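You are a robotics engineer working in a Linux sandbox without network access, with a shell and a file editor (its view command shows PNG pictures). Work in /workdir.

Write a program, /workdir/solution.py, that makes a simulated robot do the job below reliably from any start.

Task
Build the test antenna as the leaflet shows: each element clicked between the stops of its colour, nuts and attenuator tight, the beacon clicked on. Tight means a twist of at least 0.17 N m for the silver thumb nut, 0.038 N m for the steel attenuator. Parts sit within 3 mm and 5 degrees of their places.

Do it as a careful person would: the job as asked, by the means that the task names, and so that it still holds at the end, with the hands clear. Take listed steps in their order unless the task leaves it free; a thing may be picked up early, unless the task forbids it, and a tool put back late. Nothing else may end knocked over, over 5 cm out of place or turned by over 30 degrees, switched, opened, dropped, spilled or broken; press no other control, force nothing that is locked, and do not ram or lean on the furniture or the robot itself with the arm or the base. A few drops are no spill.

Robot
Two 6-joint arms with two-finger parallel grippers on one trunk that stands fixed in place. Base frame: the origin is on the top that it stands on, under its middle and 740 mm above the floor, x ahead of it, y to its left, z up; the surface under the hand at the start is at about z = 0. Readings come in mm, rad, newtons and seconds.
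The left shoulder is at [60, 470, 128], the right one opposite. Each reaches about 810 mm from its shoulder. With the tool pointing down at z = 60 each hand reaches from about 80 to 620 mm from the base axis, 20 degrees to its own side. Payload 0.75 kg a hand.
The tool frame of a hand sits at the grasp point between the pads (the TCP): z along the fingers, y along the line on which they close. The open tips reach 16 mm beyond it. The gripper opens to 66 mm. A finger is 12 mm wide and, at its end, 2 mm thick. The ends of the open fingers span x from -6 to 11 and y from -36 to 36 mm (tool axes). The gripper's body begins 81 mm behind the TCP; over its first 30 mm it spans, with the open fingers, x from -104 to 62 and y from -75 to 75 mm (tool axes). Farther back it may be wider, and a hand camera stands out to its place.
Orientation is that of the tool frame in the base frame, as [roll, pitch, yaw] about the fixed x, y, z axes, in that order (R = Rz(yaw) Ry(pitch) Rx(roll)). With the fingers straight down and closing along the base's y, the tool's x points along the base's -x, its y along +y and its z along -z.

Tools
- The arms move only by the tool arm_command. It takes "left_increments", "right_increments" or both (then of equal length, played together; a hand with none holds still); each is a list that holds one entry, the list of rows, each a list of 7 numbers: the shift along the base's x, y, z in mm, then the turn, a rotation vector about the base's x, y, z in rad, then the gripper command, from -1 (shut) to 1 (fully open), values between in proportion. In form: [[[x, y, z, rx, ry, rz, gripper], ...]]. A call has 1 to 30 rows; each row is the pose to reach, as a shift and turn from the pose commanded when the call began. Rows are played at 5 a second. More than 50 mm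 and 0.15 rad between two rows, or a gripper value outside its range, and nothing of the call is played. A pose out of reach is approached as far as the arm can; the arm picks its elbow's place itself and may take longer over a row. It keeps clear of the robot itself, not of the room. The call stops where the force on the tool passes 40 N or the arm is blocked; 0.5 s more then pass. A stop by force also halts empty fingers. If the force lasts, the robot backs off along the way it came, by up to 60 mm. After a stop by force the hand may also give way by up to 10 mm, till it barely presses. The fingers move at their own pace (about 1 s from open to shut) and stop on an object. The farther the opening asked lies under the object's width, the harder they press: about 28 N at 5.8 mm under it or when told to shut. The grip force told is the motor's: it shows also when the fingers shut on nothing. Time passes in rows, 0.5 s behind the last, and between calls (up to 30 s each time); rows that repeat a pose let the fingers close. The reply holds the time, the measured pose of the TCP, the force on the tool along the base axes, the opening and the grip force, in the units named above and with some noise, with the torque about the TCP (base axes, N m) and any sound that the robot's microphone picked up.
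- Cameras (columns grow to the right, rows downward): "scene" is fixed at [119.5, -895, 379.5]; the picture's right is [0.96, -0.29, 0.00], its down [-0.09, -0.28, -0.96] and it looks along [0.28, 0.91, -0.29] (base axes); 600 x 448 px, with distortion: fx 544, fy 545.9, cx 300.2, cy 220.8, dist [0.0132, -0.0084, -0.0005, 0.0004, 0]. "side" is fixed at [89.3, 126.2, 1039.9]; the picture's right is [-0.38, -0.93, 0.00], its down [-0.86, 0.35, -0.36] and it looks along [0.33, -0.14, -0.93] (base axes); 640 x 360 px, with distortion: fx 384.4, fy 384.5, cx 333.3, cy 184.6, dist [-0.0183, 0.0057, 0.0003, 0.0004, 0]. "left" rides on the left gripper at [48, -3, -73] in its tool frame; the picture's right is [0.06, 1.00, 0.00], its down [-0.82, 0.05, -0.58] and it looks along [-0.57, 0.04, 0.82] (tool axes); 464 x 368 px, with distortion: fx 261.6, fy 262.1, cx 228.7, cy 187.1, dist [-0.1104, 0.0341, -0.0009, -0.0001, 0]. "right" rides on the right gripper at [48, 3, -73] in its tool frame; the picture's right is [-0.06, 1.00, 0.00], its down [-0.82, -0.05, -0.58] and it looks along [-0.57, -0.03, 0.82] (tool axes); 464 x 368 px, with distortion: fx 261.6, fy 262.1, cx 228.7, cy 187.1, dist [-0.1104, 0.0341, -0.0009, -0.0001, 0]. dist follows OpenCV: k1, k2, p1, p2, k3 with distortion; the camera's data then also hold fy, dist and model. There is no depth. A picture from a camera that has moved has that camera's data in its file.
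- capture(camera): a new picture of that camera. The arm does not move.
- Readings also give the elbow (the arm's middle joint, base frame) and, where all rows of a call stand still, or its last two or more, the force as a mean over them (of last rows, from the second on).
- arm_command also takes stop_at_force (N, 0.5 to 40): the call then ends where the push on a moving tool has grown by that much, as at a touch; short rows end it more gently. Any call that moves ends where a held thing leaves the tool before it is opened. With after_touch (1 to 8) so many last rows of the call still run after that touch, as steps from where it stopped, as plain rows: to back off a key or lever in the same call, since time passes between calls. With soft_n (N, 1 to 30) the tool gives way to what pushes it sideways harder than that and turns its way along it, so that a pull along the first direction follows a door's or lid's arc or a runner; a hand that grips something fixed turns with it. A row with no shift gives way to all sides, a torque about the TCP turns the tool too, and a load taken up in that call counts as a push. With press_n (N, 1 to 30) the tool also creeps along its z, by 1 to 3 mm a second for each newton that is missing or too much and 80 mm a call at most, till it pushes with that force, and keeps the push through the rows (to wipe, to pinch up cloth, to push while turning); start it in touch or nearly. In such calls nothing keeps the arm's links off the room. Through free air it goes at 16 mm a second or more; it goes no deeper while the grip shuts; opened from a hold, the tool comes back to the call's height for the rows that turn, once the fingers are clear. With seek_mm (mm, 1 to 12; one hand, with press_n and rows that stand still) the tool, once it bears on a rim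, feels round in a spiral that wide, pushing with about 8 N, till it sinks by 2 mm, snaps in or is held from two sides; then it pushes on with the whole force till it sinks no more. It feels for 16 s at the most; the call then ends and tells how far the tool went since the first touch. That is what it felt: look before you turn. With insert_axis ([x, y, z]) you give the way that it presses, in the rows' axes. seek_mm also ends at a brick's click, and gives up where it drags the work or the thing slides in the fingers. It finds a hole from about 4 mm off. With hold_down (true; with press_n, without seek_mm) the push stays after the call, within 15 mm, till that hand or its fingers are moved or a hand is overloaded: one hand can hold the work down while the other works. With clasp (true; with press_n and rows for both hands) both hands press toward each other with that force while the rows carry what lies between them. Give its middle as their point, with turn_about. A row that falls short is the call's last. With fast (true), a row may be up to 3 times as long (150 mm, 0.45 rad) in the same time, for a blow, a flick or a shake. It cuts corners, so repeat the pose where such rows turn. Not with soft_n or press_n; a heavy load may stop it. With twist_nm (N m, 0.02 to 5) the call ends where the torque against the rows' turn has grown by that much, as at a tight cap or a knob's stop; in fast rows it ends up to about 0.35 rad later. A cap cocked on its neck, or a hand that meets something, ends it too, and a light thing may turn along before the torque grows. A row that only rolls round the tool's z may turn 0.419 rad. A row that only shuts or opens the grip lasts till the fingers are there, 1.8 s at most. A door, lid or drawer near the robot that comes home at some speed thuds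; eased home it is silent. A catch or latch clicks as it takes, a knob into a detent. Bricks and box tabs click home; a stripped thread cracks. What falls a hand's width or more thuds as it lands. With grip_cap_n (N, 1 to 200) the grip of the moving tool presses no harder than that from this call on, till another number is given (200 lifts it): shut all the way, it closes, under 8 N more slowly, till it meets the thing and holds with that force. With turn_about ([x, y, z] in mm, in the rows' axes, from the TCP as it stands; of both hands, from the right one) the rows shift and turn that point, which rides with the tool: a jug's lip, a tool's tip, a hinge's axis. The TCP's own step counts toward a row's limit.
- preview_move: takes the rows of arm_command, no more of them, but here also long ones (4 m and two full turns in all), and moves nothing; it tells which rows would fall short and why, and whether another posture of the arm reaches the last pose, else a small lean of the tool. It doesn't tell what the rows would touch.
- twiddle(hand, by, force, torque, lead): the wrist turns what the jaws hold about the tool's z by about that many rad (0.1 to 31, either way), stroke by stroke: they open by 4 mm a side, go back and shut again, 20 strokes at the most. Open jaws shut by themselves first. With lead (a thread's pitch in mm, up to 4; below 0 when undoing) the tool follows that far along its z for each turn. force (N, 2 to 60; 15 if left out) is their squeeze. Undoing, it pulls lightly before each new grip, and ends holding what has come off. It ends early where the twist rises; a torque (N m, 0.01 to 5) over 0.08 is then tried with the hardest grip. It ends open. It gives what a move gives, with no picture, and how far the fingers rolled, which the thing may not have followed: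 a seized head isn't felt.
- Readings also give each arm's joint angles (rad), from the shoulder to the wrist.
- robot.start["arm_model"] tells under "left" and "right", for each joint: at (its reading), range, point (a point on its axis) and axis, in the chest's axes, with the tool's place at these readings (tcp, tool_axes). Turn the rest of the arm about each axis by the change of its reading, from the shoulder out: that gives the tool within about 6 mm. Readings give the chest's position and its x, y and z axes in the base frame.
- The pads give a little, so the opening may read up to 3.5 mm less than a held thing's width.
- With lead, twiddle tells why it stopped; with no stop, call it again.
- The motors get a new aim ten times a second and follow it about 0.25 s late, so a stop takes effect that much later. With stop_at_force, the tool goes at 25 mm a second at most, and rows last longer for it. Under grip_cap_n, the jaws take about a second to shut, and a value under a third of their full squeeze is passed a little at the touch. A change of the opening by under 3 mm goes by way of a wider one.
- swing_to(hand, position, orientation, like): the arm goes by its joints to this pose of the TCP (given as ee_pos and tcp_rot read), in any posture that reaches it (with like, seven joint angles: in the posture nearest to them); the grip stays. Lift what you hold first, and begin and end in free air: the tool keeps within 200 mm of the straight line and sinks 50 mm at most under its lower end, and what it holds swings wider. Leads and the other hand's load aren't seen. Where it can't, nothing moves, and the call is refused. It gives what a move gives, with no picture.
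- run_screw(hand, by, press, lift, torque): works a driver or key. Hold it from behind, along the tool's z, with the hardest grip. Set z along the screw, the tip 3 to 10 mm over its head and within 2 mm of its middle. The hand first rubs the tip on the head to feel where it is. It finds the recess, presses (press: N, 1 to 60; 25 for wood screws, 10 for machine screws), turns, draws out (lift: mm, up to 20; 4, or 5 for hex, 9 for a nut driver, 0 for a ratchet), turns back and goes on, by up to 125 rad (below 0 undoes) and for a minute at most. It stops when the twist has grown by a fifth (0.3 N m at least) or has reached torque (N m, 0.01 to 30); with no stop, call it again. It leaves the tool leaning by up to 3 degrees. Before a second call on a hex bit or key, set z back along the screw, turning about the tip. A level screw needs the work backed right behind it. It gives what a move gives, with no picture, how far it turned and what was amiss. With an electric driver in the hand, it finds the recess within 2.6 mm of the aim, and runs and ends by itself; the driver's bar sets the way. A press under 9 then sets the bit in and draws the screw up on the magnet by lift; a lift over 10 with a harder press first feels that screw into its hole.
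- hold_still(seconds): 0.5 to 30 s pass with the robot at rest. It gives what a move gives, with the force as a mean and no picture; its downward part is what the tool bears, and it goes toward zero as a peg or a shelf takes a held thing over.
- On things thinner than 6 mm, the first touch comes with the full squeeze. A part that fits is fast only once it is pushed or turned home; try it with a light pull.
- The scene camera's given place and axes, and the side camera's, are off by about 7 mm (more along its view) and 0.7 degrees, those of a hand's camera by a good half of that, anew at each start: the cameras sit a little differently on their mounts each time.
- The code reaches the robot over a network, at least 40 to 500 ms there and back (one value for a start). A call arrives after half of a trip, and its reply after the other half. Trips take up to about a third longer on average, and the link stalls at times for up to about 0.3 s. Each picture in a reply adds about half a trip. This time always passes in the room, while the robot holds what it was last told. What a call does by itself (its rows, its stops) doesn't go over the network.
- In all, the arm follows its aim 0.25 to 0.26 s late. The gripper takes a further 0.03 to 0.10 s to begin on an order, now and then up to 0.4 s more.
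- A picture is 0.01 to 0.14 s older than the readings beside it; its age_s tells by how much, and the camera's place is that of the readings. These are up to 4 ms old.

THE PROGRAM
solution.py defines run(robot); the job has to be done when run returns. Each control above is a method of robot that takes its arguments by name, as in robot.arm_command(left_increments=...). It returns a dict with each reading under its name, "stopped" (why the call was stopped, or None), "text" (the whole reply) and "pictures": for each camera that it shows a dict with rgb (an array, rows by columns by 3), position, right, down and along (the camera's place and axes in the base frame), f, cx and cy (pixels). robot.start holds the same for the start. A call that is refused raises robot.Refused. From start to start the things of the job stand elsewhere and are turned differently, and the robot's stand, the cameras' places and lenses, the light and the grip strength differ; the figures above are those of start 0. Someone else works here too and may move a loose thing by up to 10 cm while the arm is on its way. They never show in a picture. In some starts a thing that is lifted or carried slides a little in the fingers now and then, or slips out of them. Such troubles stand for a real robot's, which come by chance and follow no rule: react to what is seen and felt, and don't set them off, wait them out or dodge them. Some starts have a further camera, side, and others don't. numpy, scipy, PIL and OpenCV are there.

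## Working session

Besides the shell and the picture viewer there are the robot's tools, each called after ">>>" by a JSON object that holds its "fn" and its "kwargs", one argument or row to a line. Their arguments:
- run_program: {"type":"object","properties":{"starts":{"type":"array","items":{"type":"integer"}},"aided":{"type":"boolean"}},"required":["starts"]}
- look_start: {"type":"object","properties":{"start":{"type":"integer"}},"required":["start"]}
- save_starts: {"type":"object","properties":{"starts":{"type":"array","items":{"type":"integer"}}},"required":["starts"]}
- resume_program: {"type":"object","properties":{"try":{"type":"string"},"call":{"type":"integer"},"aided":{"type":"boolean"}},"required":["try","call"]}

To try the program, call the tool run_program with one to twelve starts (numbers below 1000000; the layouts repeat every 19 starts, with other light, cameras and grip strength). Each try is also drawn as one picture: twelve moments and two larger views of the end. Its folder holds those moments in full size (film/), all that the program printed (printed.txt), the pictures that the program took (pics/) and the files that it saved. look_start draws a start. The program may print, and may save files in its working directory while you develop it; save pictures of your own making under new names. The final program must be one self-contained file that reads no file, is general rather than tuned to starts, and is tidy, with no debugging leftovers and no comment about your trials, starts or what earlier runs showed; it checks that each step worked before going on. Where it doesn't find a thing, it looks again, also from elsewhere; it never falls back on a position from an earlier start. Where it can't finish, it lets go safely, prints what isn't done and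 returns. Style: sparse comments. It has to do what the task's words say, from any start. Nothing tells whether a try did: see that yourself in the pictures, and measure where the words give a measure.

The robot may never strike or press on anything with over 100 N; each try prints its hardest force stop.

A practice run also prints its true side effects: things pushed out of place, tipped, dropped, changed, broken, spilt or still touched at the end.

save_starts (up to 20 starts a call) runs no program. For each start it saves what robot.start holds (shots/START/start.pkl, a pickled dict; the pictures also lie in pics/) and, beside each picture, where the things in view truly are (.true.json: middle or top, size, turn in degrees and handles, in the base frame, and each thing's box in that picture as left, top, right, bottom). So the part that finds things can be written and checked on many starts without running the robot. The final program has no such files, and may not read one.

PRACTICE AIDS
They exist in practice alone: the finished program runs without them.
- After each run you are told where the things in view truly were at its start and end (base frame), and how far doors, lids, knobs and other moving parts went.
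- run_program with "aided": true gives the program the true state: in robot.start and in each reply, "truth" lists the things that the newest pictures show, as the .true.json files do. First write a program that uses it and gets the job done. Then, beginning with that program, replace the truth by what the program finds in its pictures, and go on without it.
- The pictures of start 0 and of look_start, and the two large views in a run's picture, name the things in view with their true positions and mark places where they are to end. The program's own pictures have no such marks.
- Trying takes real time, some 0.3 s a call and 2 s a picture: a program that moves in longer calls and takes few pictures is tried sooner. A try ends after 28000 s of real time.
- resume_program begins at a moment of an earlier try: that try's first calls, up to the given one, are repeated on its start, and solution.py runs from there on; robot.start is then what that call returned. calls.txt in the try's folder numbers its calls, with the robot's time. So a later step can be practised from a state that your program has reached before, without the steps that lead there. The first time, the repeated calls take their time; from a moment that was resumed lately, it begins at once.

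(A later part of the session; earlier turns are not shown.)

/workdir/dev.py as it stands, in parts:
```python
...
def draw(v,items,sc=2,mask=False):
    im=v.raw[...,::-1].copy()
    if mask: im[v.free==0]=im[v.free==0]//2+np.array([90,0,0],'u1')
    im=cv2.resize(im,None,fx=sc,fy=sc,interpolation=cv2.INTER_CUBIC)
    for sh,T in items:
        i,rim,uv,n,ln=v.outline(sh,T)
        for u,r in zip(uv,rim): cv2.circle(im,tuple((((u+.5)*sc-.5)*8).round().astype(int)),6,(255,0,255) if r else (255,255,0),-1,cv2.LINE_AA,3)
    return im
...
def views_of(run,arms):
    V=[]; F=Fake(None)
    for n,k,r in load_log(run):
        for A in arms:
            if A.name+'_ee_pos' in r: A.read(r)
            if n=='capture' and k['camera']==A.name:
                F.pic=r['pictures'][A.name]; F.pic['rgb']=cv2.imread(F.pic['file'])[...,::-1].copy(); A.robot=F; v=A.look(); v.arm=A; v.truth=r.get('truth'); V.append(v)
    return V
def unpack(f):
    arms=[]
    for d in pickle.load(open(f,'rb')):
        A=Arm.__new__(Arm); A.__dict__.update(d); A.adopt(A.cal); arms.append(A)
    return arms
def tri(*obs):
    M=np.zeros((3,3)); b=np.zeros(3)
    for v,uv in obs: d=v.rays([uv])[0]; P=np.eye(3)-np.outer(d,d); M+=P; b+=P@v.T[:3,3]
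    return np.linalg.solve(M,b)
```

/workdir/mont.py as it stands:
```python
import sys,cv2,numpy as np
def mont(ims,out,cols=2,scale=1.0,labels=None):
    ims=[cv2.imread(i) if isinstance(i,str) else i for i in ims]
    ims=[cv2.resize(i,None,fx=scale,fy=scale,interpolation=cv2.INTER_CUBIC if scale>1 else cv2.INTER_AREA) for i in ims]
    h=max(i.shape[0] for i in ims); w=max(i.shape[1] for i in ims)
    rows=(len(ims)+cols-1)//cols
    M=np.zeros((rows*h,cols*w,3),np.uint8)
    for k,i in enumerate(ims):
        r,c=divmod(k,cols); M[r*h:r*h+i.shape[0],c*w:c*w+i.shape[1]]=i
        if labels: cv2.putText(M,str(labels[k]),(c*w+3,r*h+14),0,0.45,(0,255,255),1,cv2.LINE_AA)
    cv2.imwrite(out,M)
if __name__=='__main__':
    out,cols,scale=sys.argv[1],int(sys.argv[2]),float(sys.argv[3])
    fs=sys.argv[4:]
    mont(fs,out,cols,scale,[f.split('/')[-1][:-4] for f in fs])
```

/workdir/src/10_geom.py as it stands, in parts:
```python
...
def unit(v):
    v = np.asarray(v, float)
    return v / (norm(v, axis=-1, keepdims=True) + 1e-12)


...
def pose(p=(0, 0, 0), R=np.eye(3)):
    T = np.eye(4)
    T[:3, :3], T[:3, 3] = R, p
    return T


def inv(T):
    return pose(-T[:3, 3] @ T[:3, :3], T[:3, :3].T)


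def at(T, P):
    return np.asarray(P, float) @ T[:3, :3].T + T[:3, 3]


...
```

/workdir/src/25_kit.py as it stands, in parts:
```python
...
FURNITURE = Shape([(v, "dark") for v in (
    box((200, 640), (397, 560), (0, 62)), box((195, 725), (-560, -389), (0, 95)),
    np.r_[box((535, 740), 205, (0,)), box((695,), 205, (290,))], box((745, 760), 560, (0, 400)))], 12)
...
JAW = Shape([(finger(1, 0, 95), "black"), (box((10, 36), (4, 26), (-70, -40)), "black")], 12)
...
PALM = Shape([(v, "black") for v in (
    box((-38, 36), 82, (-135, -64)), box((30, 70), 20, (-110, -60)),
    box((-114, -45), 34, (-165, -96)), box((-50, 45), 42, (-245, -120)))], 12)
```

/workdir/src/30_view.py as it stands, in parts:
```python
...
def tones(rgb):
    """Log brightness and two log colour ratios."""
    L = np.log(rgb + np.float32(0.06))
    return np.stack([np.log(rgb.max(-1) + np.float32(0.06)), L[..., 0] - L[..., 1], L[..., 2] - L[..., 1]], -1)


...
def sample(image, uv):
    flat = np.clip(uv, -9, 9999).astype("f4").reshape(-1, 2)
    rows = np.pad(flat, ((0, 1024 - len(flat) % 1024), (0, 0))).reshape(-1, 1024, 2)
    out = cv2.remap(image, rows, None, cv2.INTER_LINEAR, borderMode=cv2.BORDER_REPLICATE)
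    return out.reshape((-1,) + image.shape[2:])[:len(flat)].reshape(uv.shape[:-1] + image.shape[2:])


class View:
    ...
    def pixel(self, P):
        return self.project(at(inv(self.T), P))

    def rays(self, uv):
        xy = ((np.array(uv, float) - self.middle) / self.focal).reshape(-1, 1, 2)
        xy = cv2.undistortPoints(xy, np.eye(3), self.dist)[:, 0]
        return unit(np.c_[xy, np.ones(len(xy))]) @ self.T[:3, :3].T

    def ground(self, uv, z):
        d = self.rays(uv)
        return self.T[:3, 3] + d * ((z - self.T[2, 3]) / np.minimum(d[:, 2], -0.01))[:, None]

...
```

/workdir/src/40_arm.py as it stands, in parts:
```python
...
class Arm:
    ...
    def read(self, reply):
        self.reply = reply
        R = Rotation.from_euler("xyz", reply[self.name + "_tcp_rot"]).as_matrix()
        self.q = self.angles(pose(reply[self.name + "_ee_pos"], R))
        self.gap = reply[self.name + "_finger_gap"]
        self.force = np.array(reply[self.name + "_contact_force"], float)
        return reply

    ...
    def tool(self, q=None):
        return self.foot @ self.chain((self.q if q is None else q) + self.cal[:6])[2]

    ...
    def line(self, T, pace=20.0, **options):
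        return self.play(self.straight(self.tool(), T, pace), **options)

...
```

```bash
cd /workdir && python3 - <<'E'
s=open('dev.py').read()
s=s.replace("v.truth=r.get('truth'); V.append(v)","v.truth=r.get('truth'); v.others=[(B.tool(),B.gap) for B in arms if B is not A]; V.append(v)")
open('dev.py','w').write(s)
E
cat > t5.py <<'E'
from dev import *
arms=unpack('runs/022_start5/state_cal.pkl'); V=views_of('022_start5',arms)[10:]
print(len(V))
fs=[]
for i,v in enumerate(V[:12]):
    T,g=v.others[0]
    it=[(PALM,T)]+[(JAW,T@np.diag([1,s,1,1])@pose((0,g/2,0))) for s in (1,-1)]
    cv2.imwrite(f'v/h{i}.png',draw(v,it,1.5 and 2)); fs.append(f'v/h{i}.png')
os.system('python3 mont.py v/a.png 4 0.5 '+' '.join(fs))
E
python3 t5.py
```

```text
27
```

View /workdir/v/a.png

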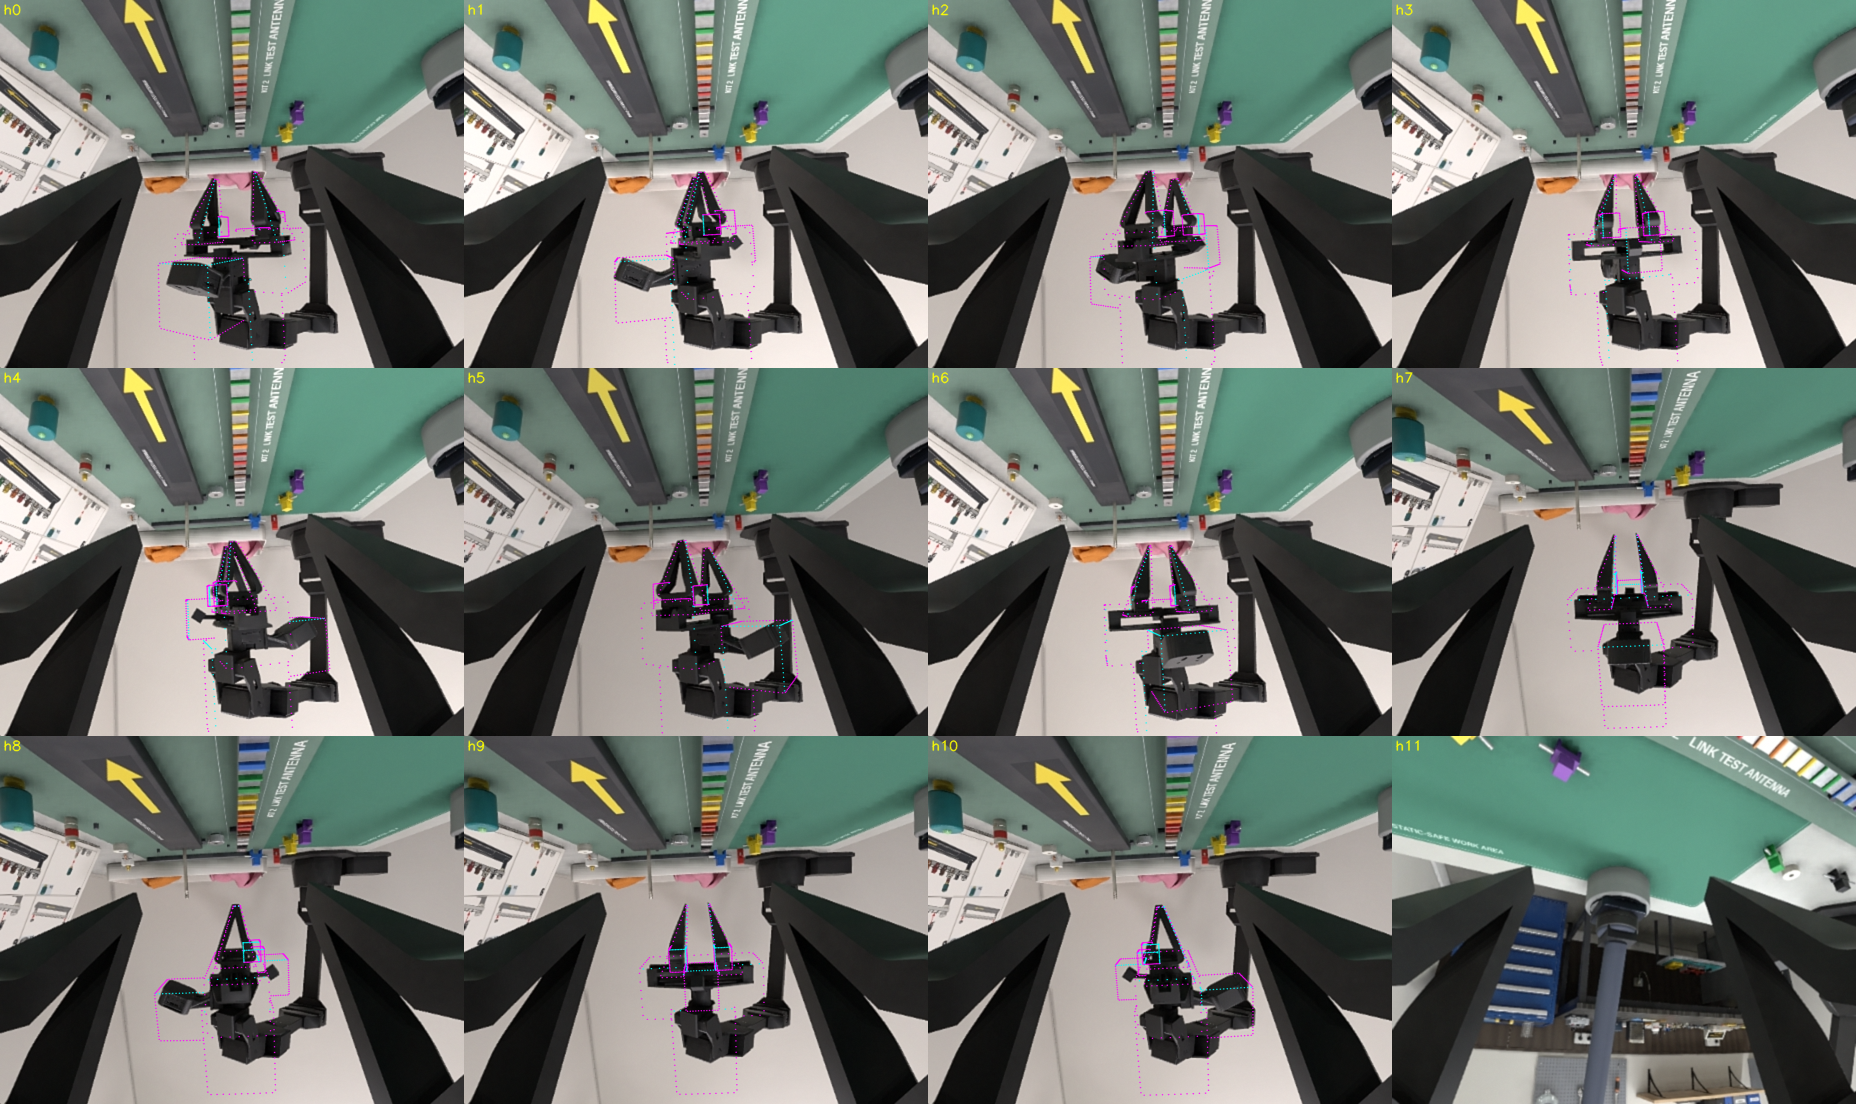

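```bash
cd /workdir && cat > t5.py <<'E'
from dev import *
arms=unpack('runs/022_start5/state_cal.pkl'); V=views_of('022_start5',arms)[10:]
xs=np.arange(-140,100,2.);ys=np.arange(-100,100,2.);zs=np.arange(-230,24,2.)
G=np.stack(np.meshgrid(xs,ys,zs,indexing='ij'),-1)
occ=np.ones(G.shape[:3],bool)
for v in V[:11]:
    T,g=v.others[0]
    dark=(v.raw.max(2)<125).astype('f4')
    ok=sample(dark,v.pixel(at(T,G)))>.5
    if g>40: ok|=G[...,2]>-90
    occ&=ok
def show(m,a,b):
    im=cv2.resize((255-m.T*150).astype('u1'),None,fx=6,fy=6,interpolation=0); im=cv2.cvtColor(im,cv2.COLOR_GRAY2BGR)
    for x in range(-140,101,20):
        u=int((x-a[0])*3+3); cv2.line(im,(u,0),(u,2000),(255,150,0),1); cv2.putText(im,str(x),(u,12),0,.4,(0,0,255))
    for z in range(-220,21,20):
        u=int((z-b[0])*3+3); cv2.line(im,(0,u),(2000,u),(255,150,0),1); cv2.putText(im,str(z),(0,u),0,.4,(0,0,255))
    return im
cv2.imwrite('v/a.png',np.hstack([show(occ.any(1),xs,zs),show(occ.any(0),ys,zs)]))
fs=[]
for i,v in enumerate(V[11:]):
    cv2.imwrite(f'v/h{i}.png',draw(v,[(FURNITURE,np.eye(4))],2)); fs.append(f'v/h{i}.png')
os.system('python3 mont.py v/b.png 4 0.5 '+' '.join(fs))
E
python3 t5.py
```

```text
(no output)
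```

View /workdir/v/a.png

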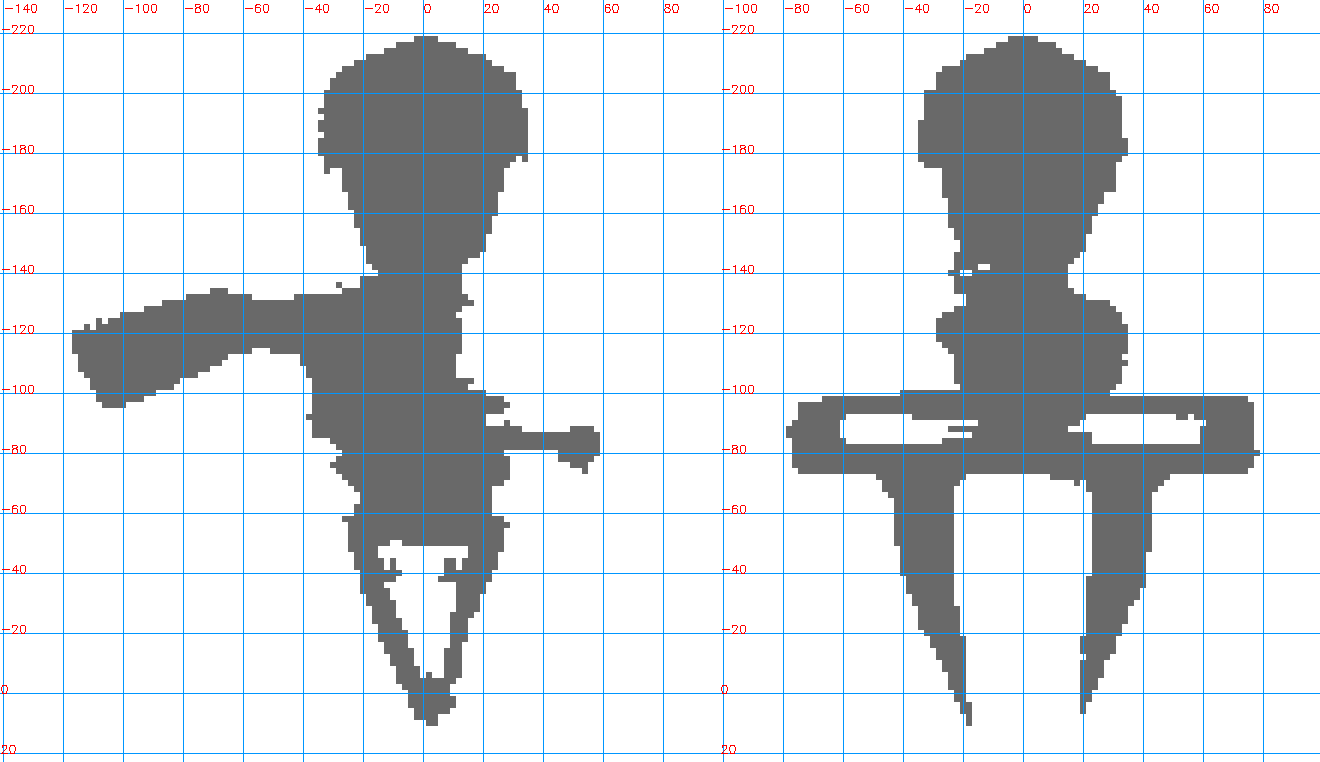

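View /workdir/v/b.png

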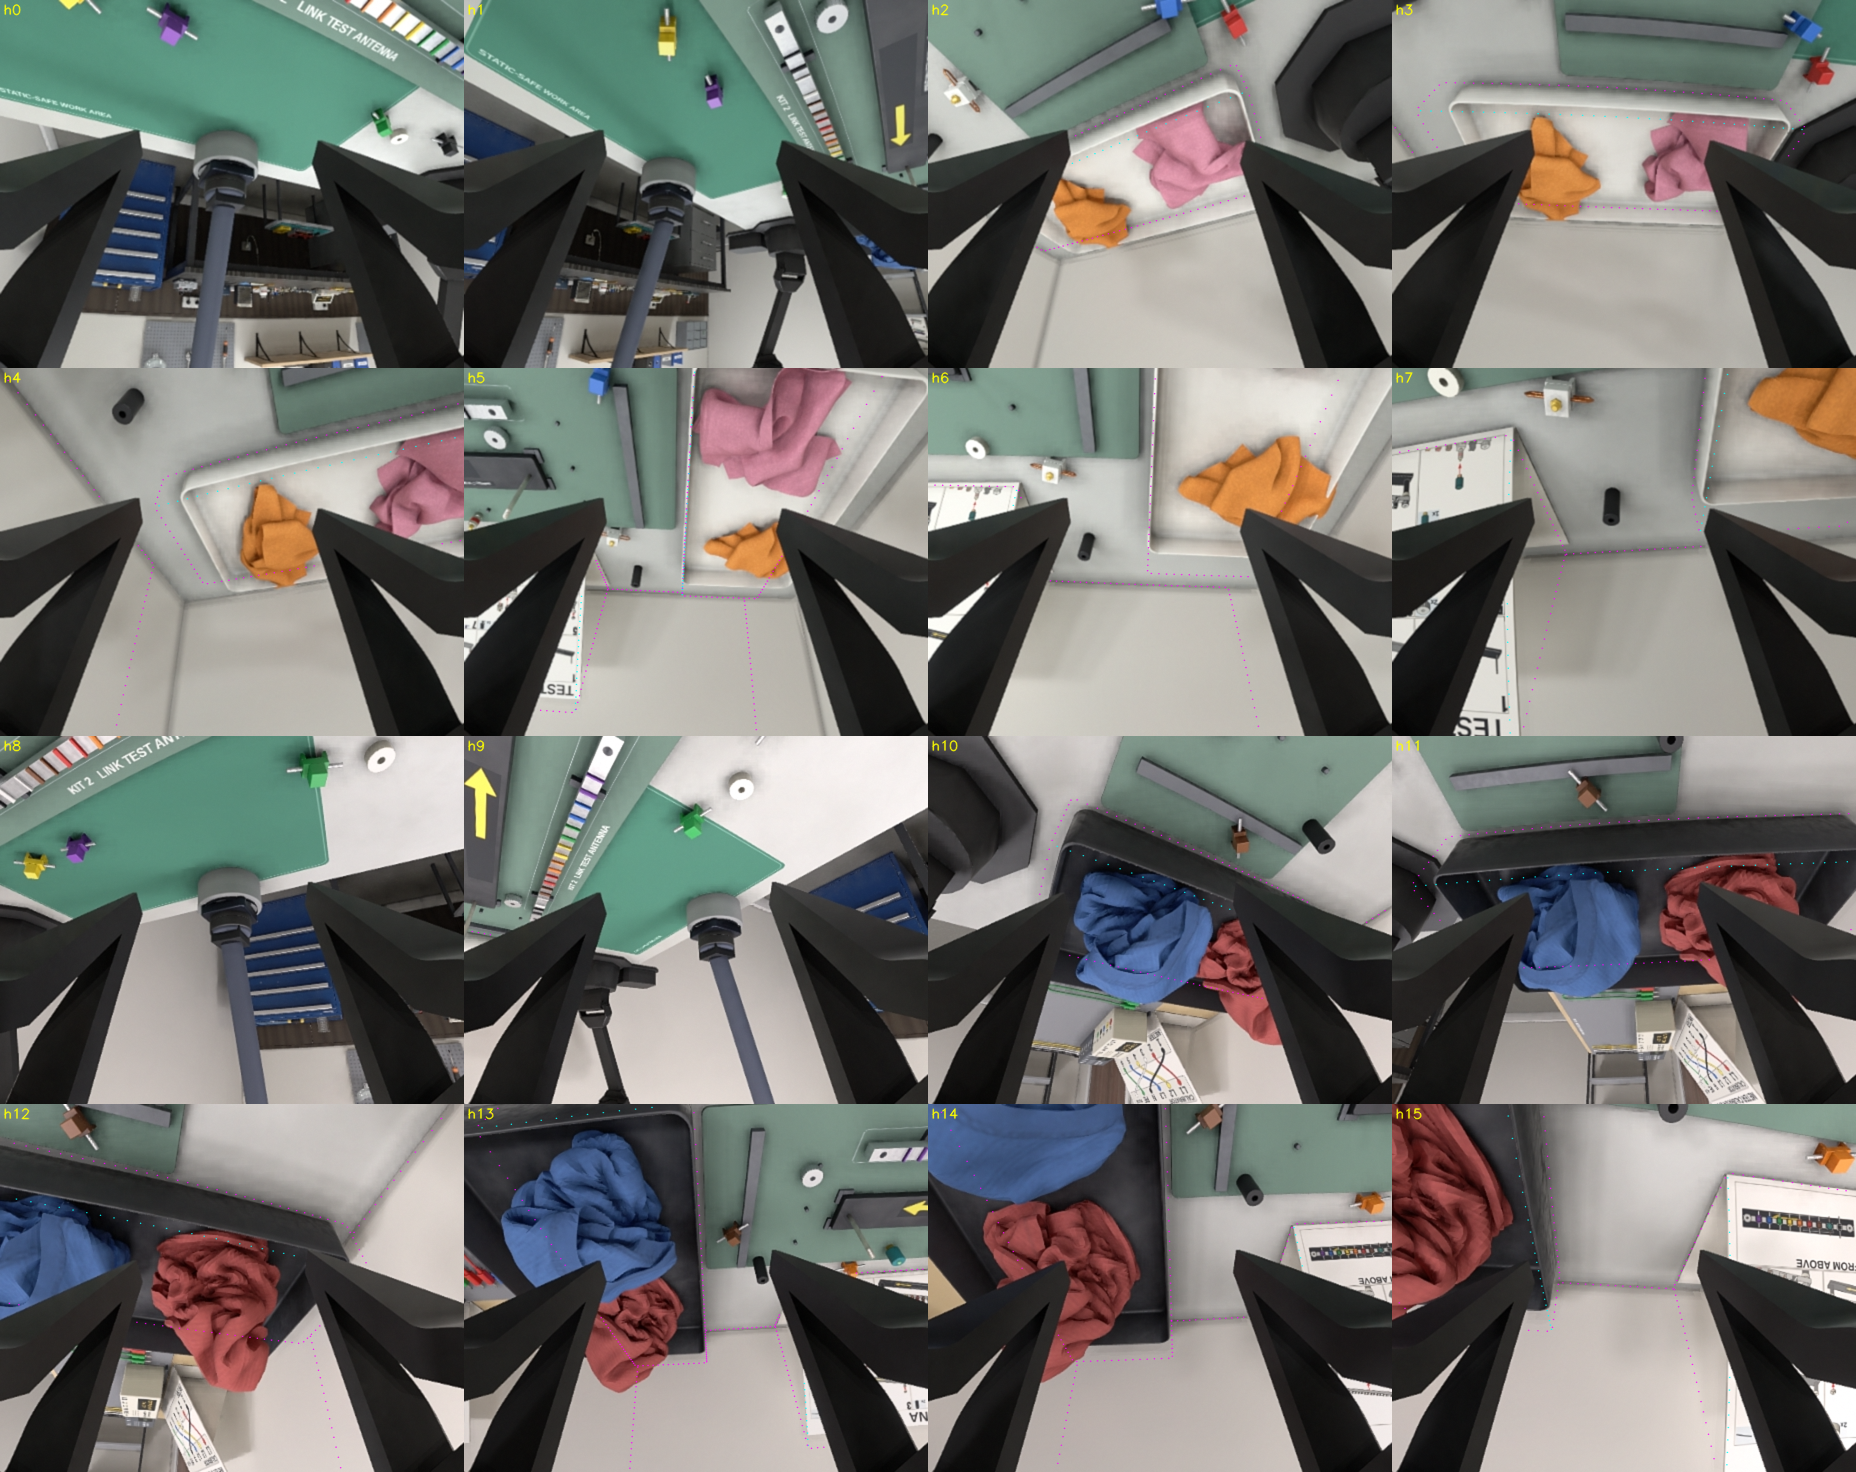

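```bash
cd /workdir && cat > t5.py <<'E'
from dev import *
arms=unpack('runs/022_start5/state_cal.pkl'); VV=views_of('022_start5',arms); V=VV[21:]
xs=np.arange(200,740,5.);zs=np.arange(20,240,4.)
for ys,views in ((np.arange(-400,-680,-5.),VV),(np.arange(400,660,5.),VV)):
    G=np.stack(np.meshgrid(xs,ys,zs,indexing='ij'),-1); occ=np.ones(G.shape[:3],bool); cnt=np.zeros(G.shape[:3])
    for v in views:
        t=tones(v.rgb); sat=((t[...,1]>.22)|(t[...,2]>.22)).astype('f4'); sat=cv2.morphologyEx(sat,cv2.MORPH_CLOSE,np.ones((7,7)))
        uv=v.pixel(G); vis=(sample(v.free,uv)>0)&(at(inv(v.T),G)[...,2]>10); s=sample(sat,uv)>.3
        if v in VV[10:21]: s|=sample(v.raw.max(2),uv)<110
        occ&=s|~vis; cnt+=vis
    occ&=cnt>=4
    h=(occ*zs).max(2)
    print([(int(y),int(h[:,j].max()),int(xs[h[:,j].argmax()])) for j,y in enumerate(ys)][::3])
# mast
def ax(v,a,b):
    d=v.rays([a,b]); n=unit(np.cross(d[0],d[1])); return n,n@v.T[:3,3]
Pl=[ax(V[0],(220,210),(205,360)),ax(V[1],(659-464,245),(630-464,360)),ax(V[8],(234,945-736),(242,1095-736)),ax(V[9],(720-464,965-736),(757-464,1095-736))]
N=np.array([p[0] for p in Pl]);d=np.array([p[1] for p in Pl])
for z in (80,150,250,350): print(z,np.linalg.lstsq(N[:,:2],d-N[:,2]*z,rcond=None)[0])
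print('foot L',V[2].ground([(1330-928,0),(1283-928,40),(1276-928,100),(1292-928,150),(1345-928,178)],0)-[60,480,0])
print('foot R',V[10].ground([(990-928,0),(1037-928,817-736),(1027-928,872-736),(965-928,880-736)],0)-[60,-460,0])
print('mast',V[0].ground([(226,130)],0),V[8].ground([(228,868-736)],0), tri((V[0],(226,152)),(V[8],(230,890-736))))
E
python3 t5.py
```

```text
[(-400, 0, 200), (-415, 184, 340), (-430, 180, 375), (-445, 192, 430), (-460, 184, 430), (-475, 176, 350), (-490, 168, 350), (-505, 180, 550), (-520, 188, 570), (-535, 140, 535), (-550, 136, 540), (-565, 132, 545), (-580, 124, 550), (-595, 116, 555), (-610, 84, 545), (-625, 72, 560), (-640, 68, 570), (-655, 48, 675), (-670, 40, 705)]
[(400, 60, 275), (415, 76, 275), (430, 76, 260), (445, 76, 260), (460, 72, 250), (475, 72, 255), (490, 72, 255), (505, 68, 250), (520, 56, 240), (535, 56, 520), (550, 56, 530), (565, 56, 540), (580, 52, 535), (595, 48, 525), (610, 48, 530), (625, 44, 525), (640, 36, 515), (655, 20, 520)]
80 [ 1.93 10.43]
150 [-14.41  11.39]
250 [-37.75  12.77]
350 [-61.09  14.15]
foot L [[  36.48 -105.12    0.  ]
 [  85.18  -85.62    0.  ]
 [ 104.33  -12.96    0.  ]
 [  94.39   86.44    0.  ]
 [  12.74  197.64    0.  ]]
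foot R [[  46.14   99.04    0.  ]
 [ 102.26   30.01    0.  ]
 [ 100.87  -63.07    0.  ]
 [  13.97 -118.33    0.  ]]
mast [[42.4  27.52  0.  ]] [[41.65 -5.34  0.  ]] [-0.4   9.74  9.3 ]
```

```bash
cd /workdir && cat > t5.py <<'E'
from dev import *
arms=unpack('runs/022_start5/state_cal.pkl'); VV=views_of('022_start5',arms); V=VV[21:]
xs=np.arange(200,740,5.);zs=np.arange(20,240,4.); ys=np.arange(-400,-680,-5.)
G=np.stack(np.meshgrid(xs,ys,zs,indexing='ij'),-1)
for name,f in (('blue',lambda t:t[...,2]>.18),('red',lambda t:t[...,1]>.2)):
    occ=np.ones(G.shape[:3],bool); cnt=np.zeros(G.shape[:3])
    for v in VV[:10]+V:
        t=tones(v.rgb); sat=f(t).astype('f4'); sat=cv2.morphologyEx(sat,cv2.MORPH_CLOSE,np.ones((9,9)))
        X=at(inv(v.T),G); uv=v.pixel(G); vis=(sample(v.free,uv)>0)&(X[...,2]>10); s=sample(sat,uv)>.3
        occ&=s|~vis; cnt+=vis
    occ&=cnt>=4
    h=(occ*zs).max(2)
    print(name,[(int(y),int(h[:,j].max()),int(xs[h[:,j].argmax()])) for j,y in enumerate(ys)][:36:2])
print(tri((V[13],(211,151)),(V[14],(190,45))), tri((V[13],(193,182)),(V[10],(282,189)),(V[11],(246,190))))
E
python3 t5.py; python3 mont.py v/a.png 2 1.3 shots/{5,13}/pics/000_scene.png shots/{0,8}/pics/000_s*e.png
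```

```text
blue [(-400, 0, 200), (-410, 0, 200), (-420, 128, 335), (-430, 148, 325), (-440, 152, 330), (-450, 144, 340), (-460, 140, 350), (-470, 144, 345), (-480, 152, 345), (-490, 156, 355), (-500, 152, 360), (-510, 136, 385), (-520, 128, 320), (-530, 124, 315), (-540, 120, 310), (-550, 116, 305), (-560, 108, 300), (-570, 104, 295)]
red [(-400, 0, 200), (-410, 0, 200), (-420, 0, 200), (-430, 136, 470), (-440, 192, 425), (-450, 188, 430), (-460, 184, 430), (-470, 180, 435), (-480, 176, 445), (-490, 164, 530), (-500, 168, 540), (-510, 184, 555), (-520, 188, 570), (-530, 144, 535), (-540, 136, 535), (-550, 136, 540), (-560, 132, 545), (-570, 132, 550)]
[ 411.32 -431.39   41.91] [ 425.86 -458.41   82.8 ]
```

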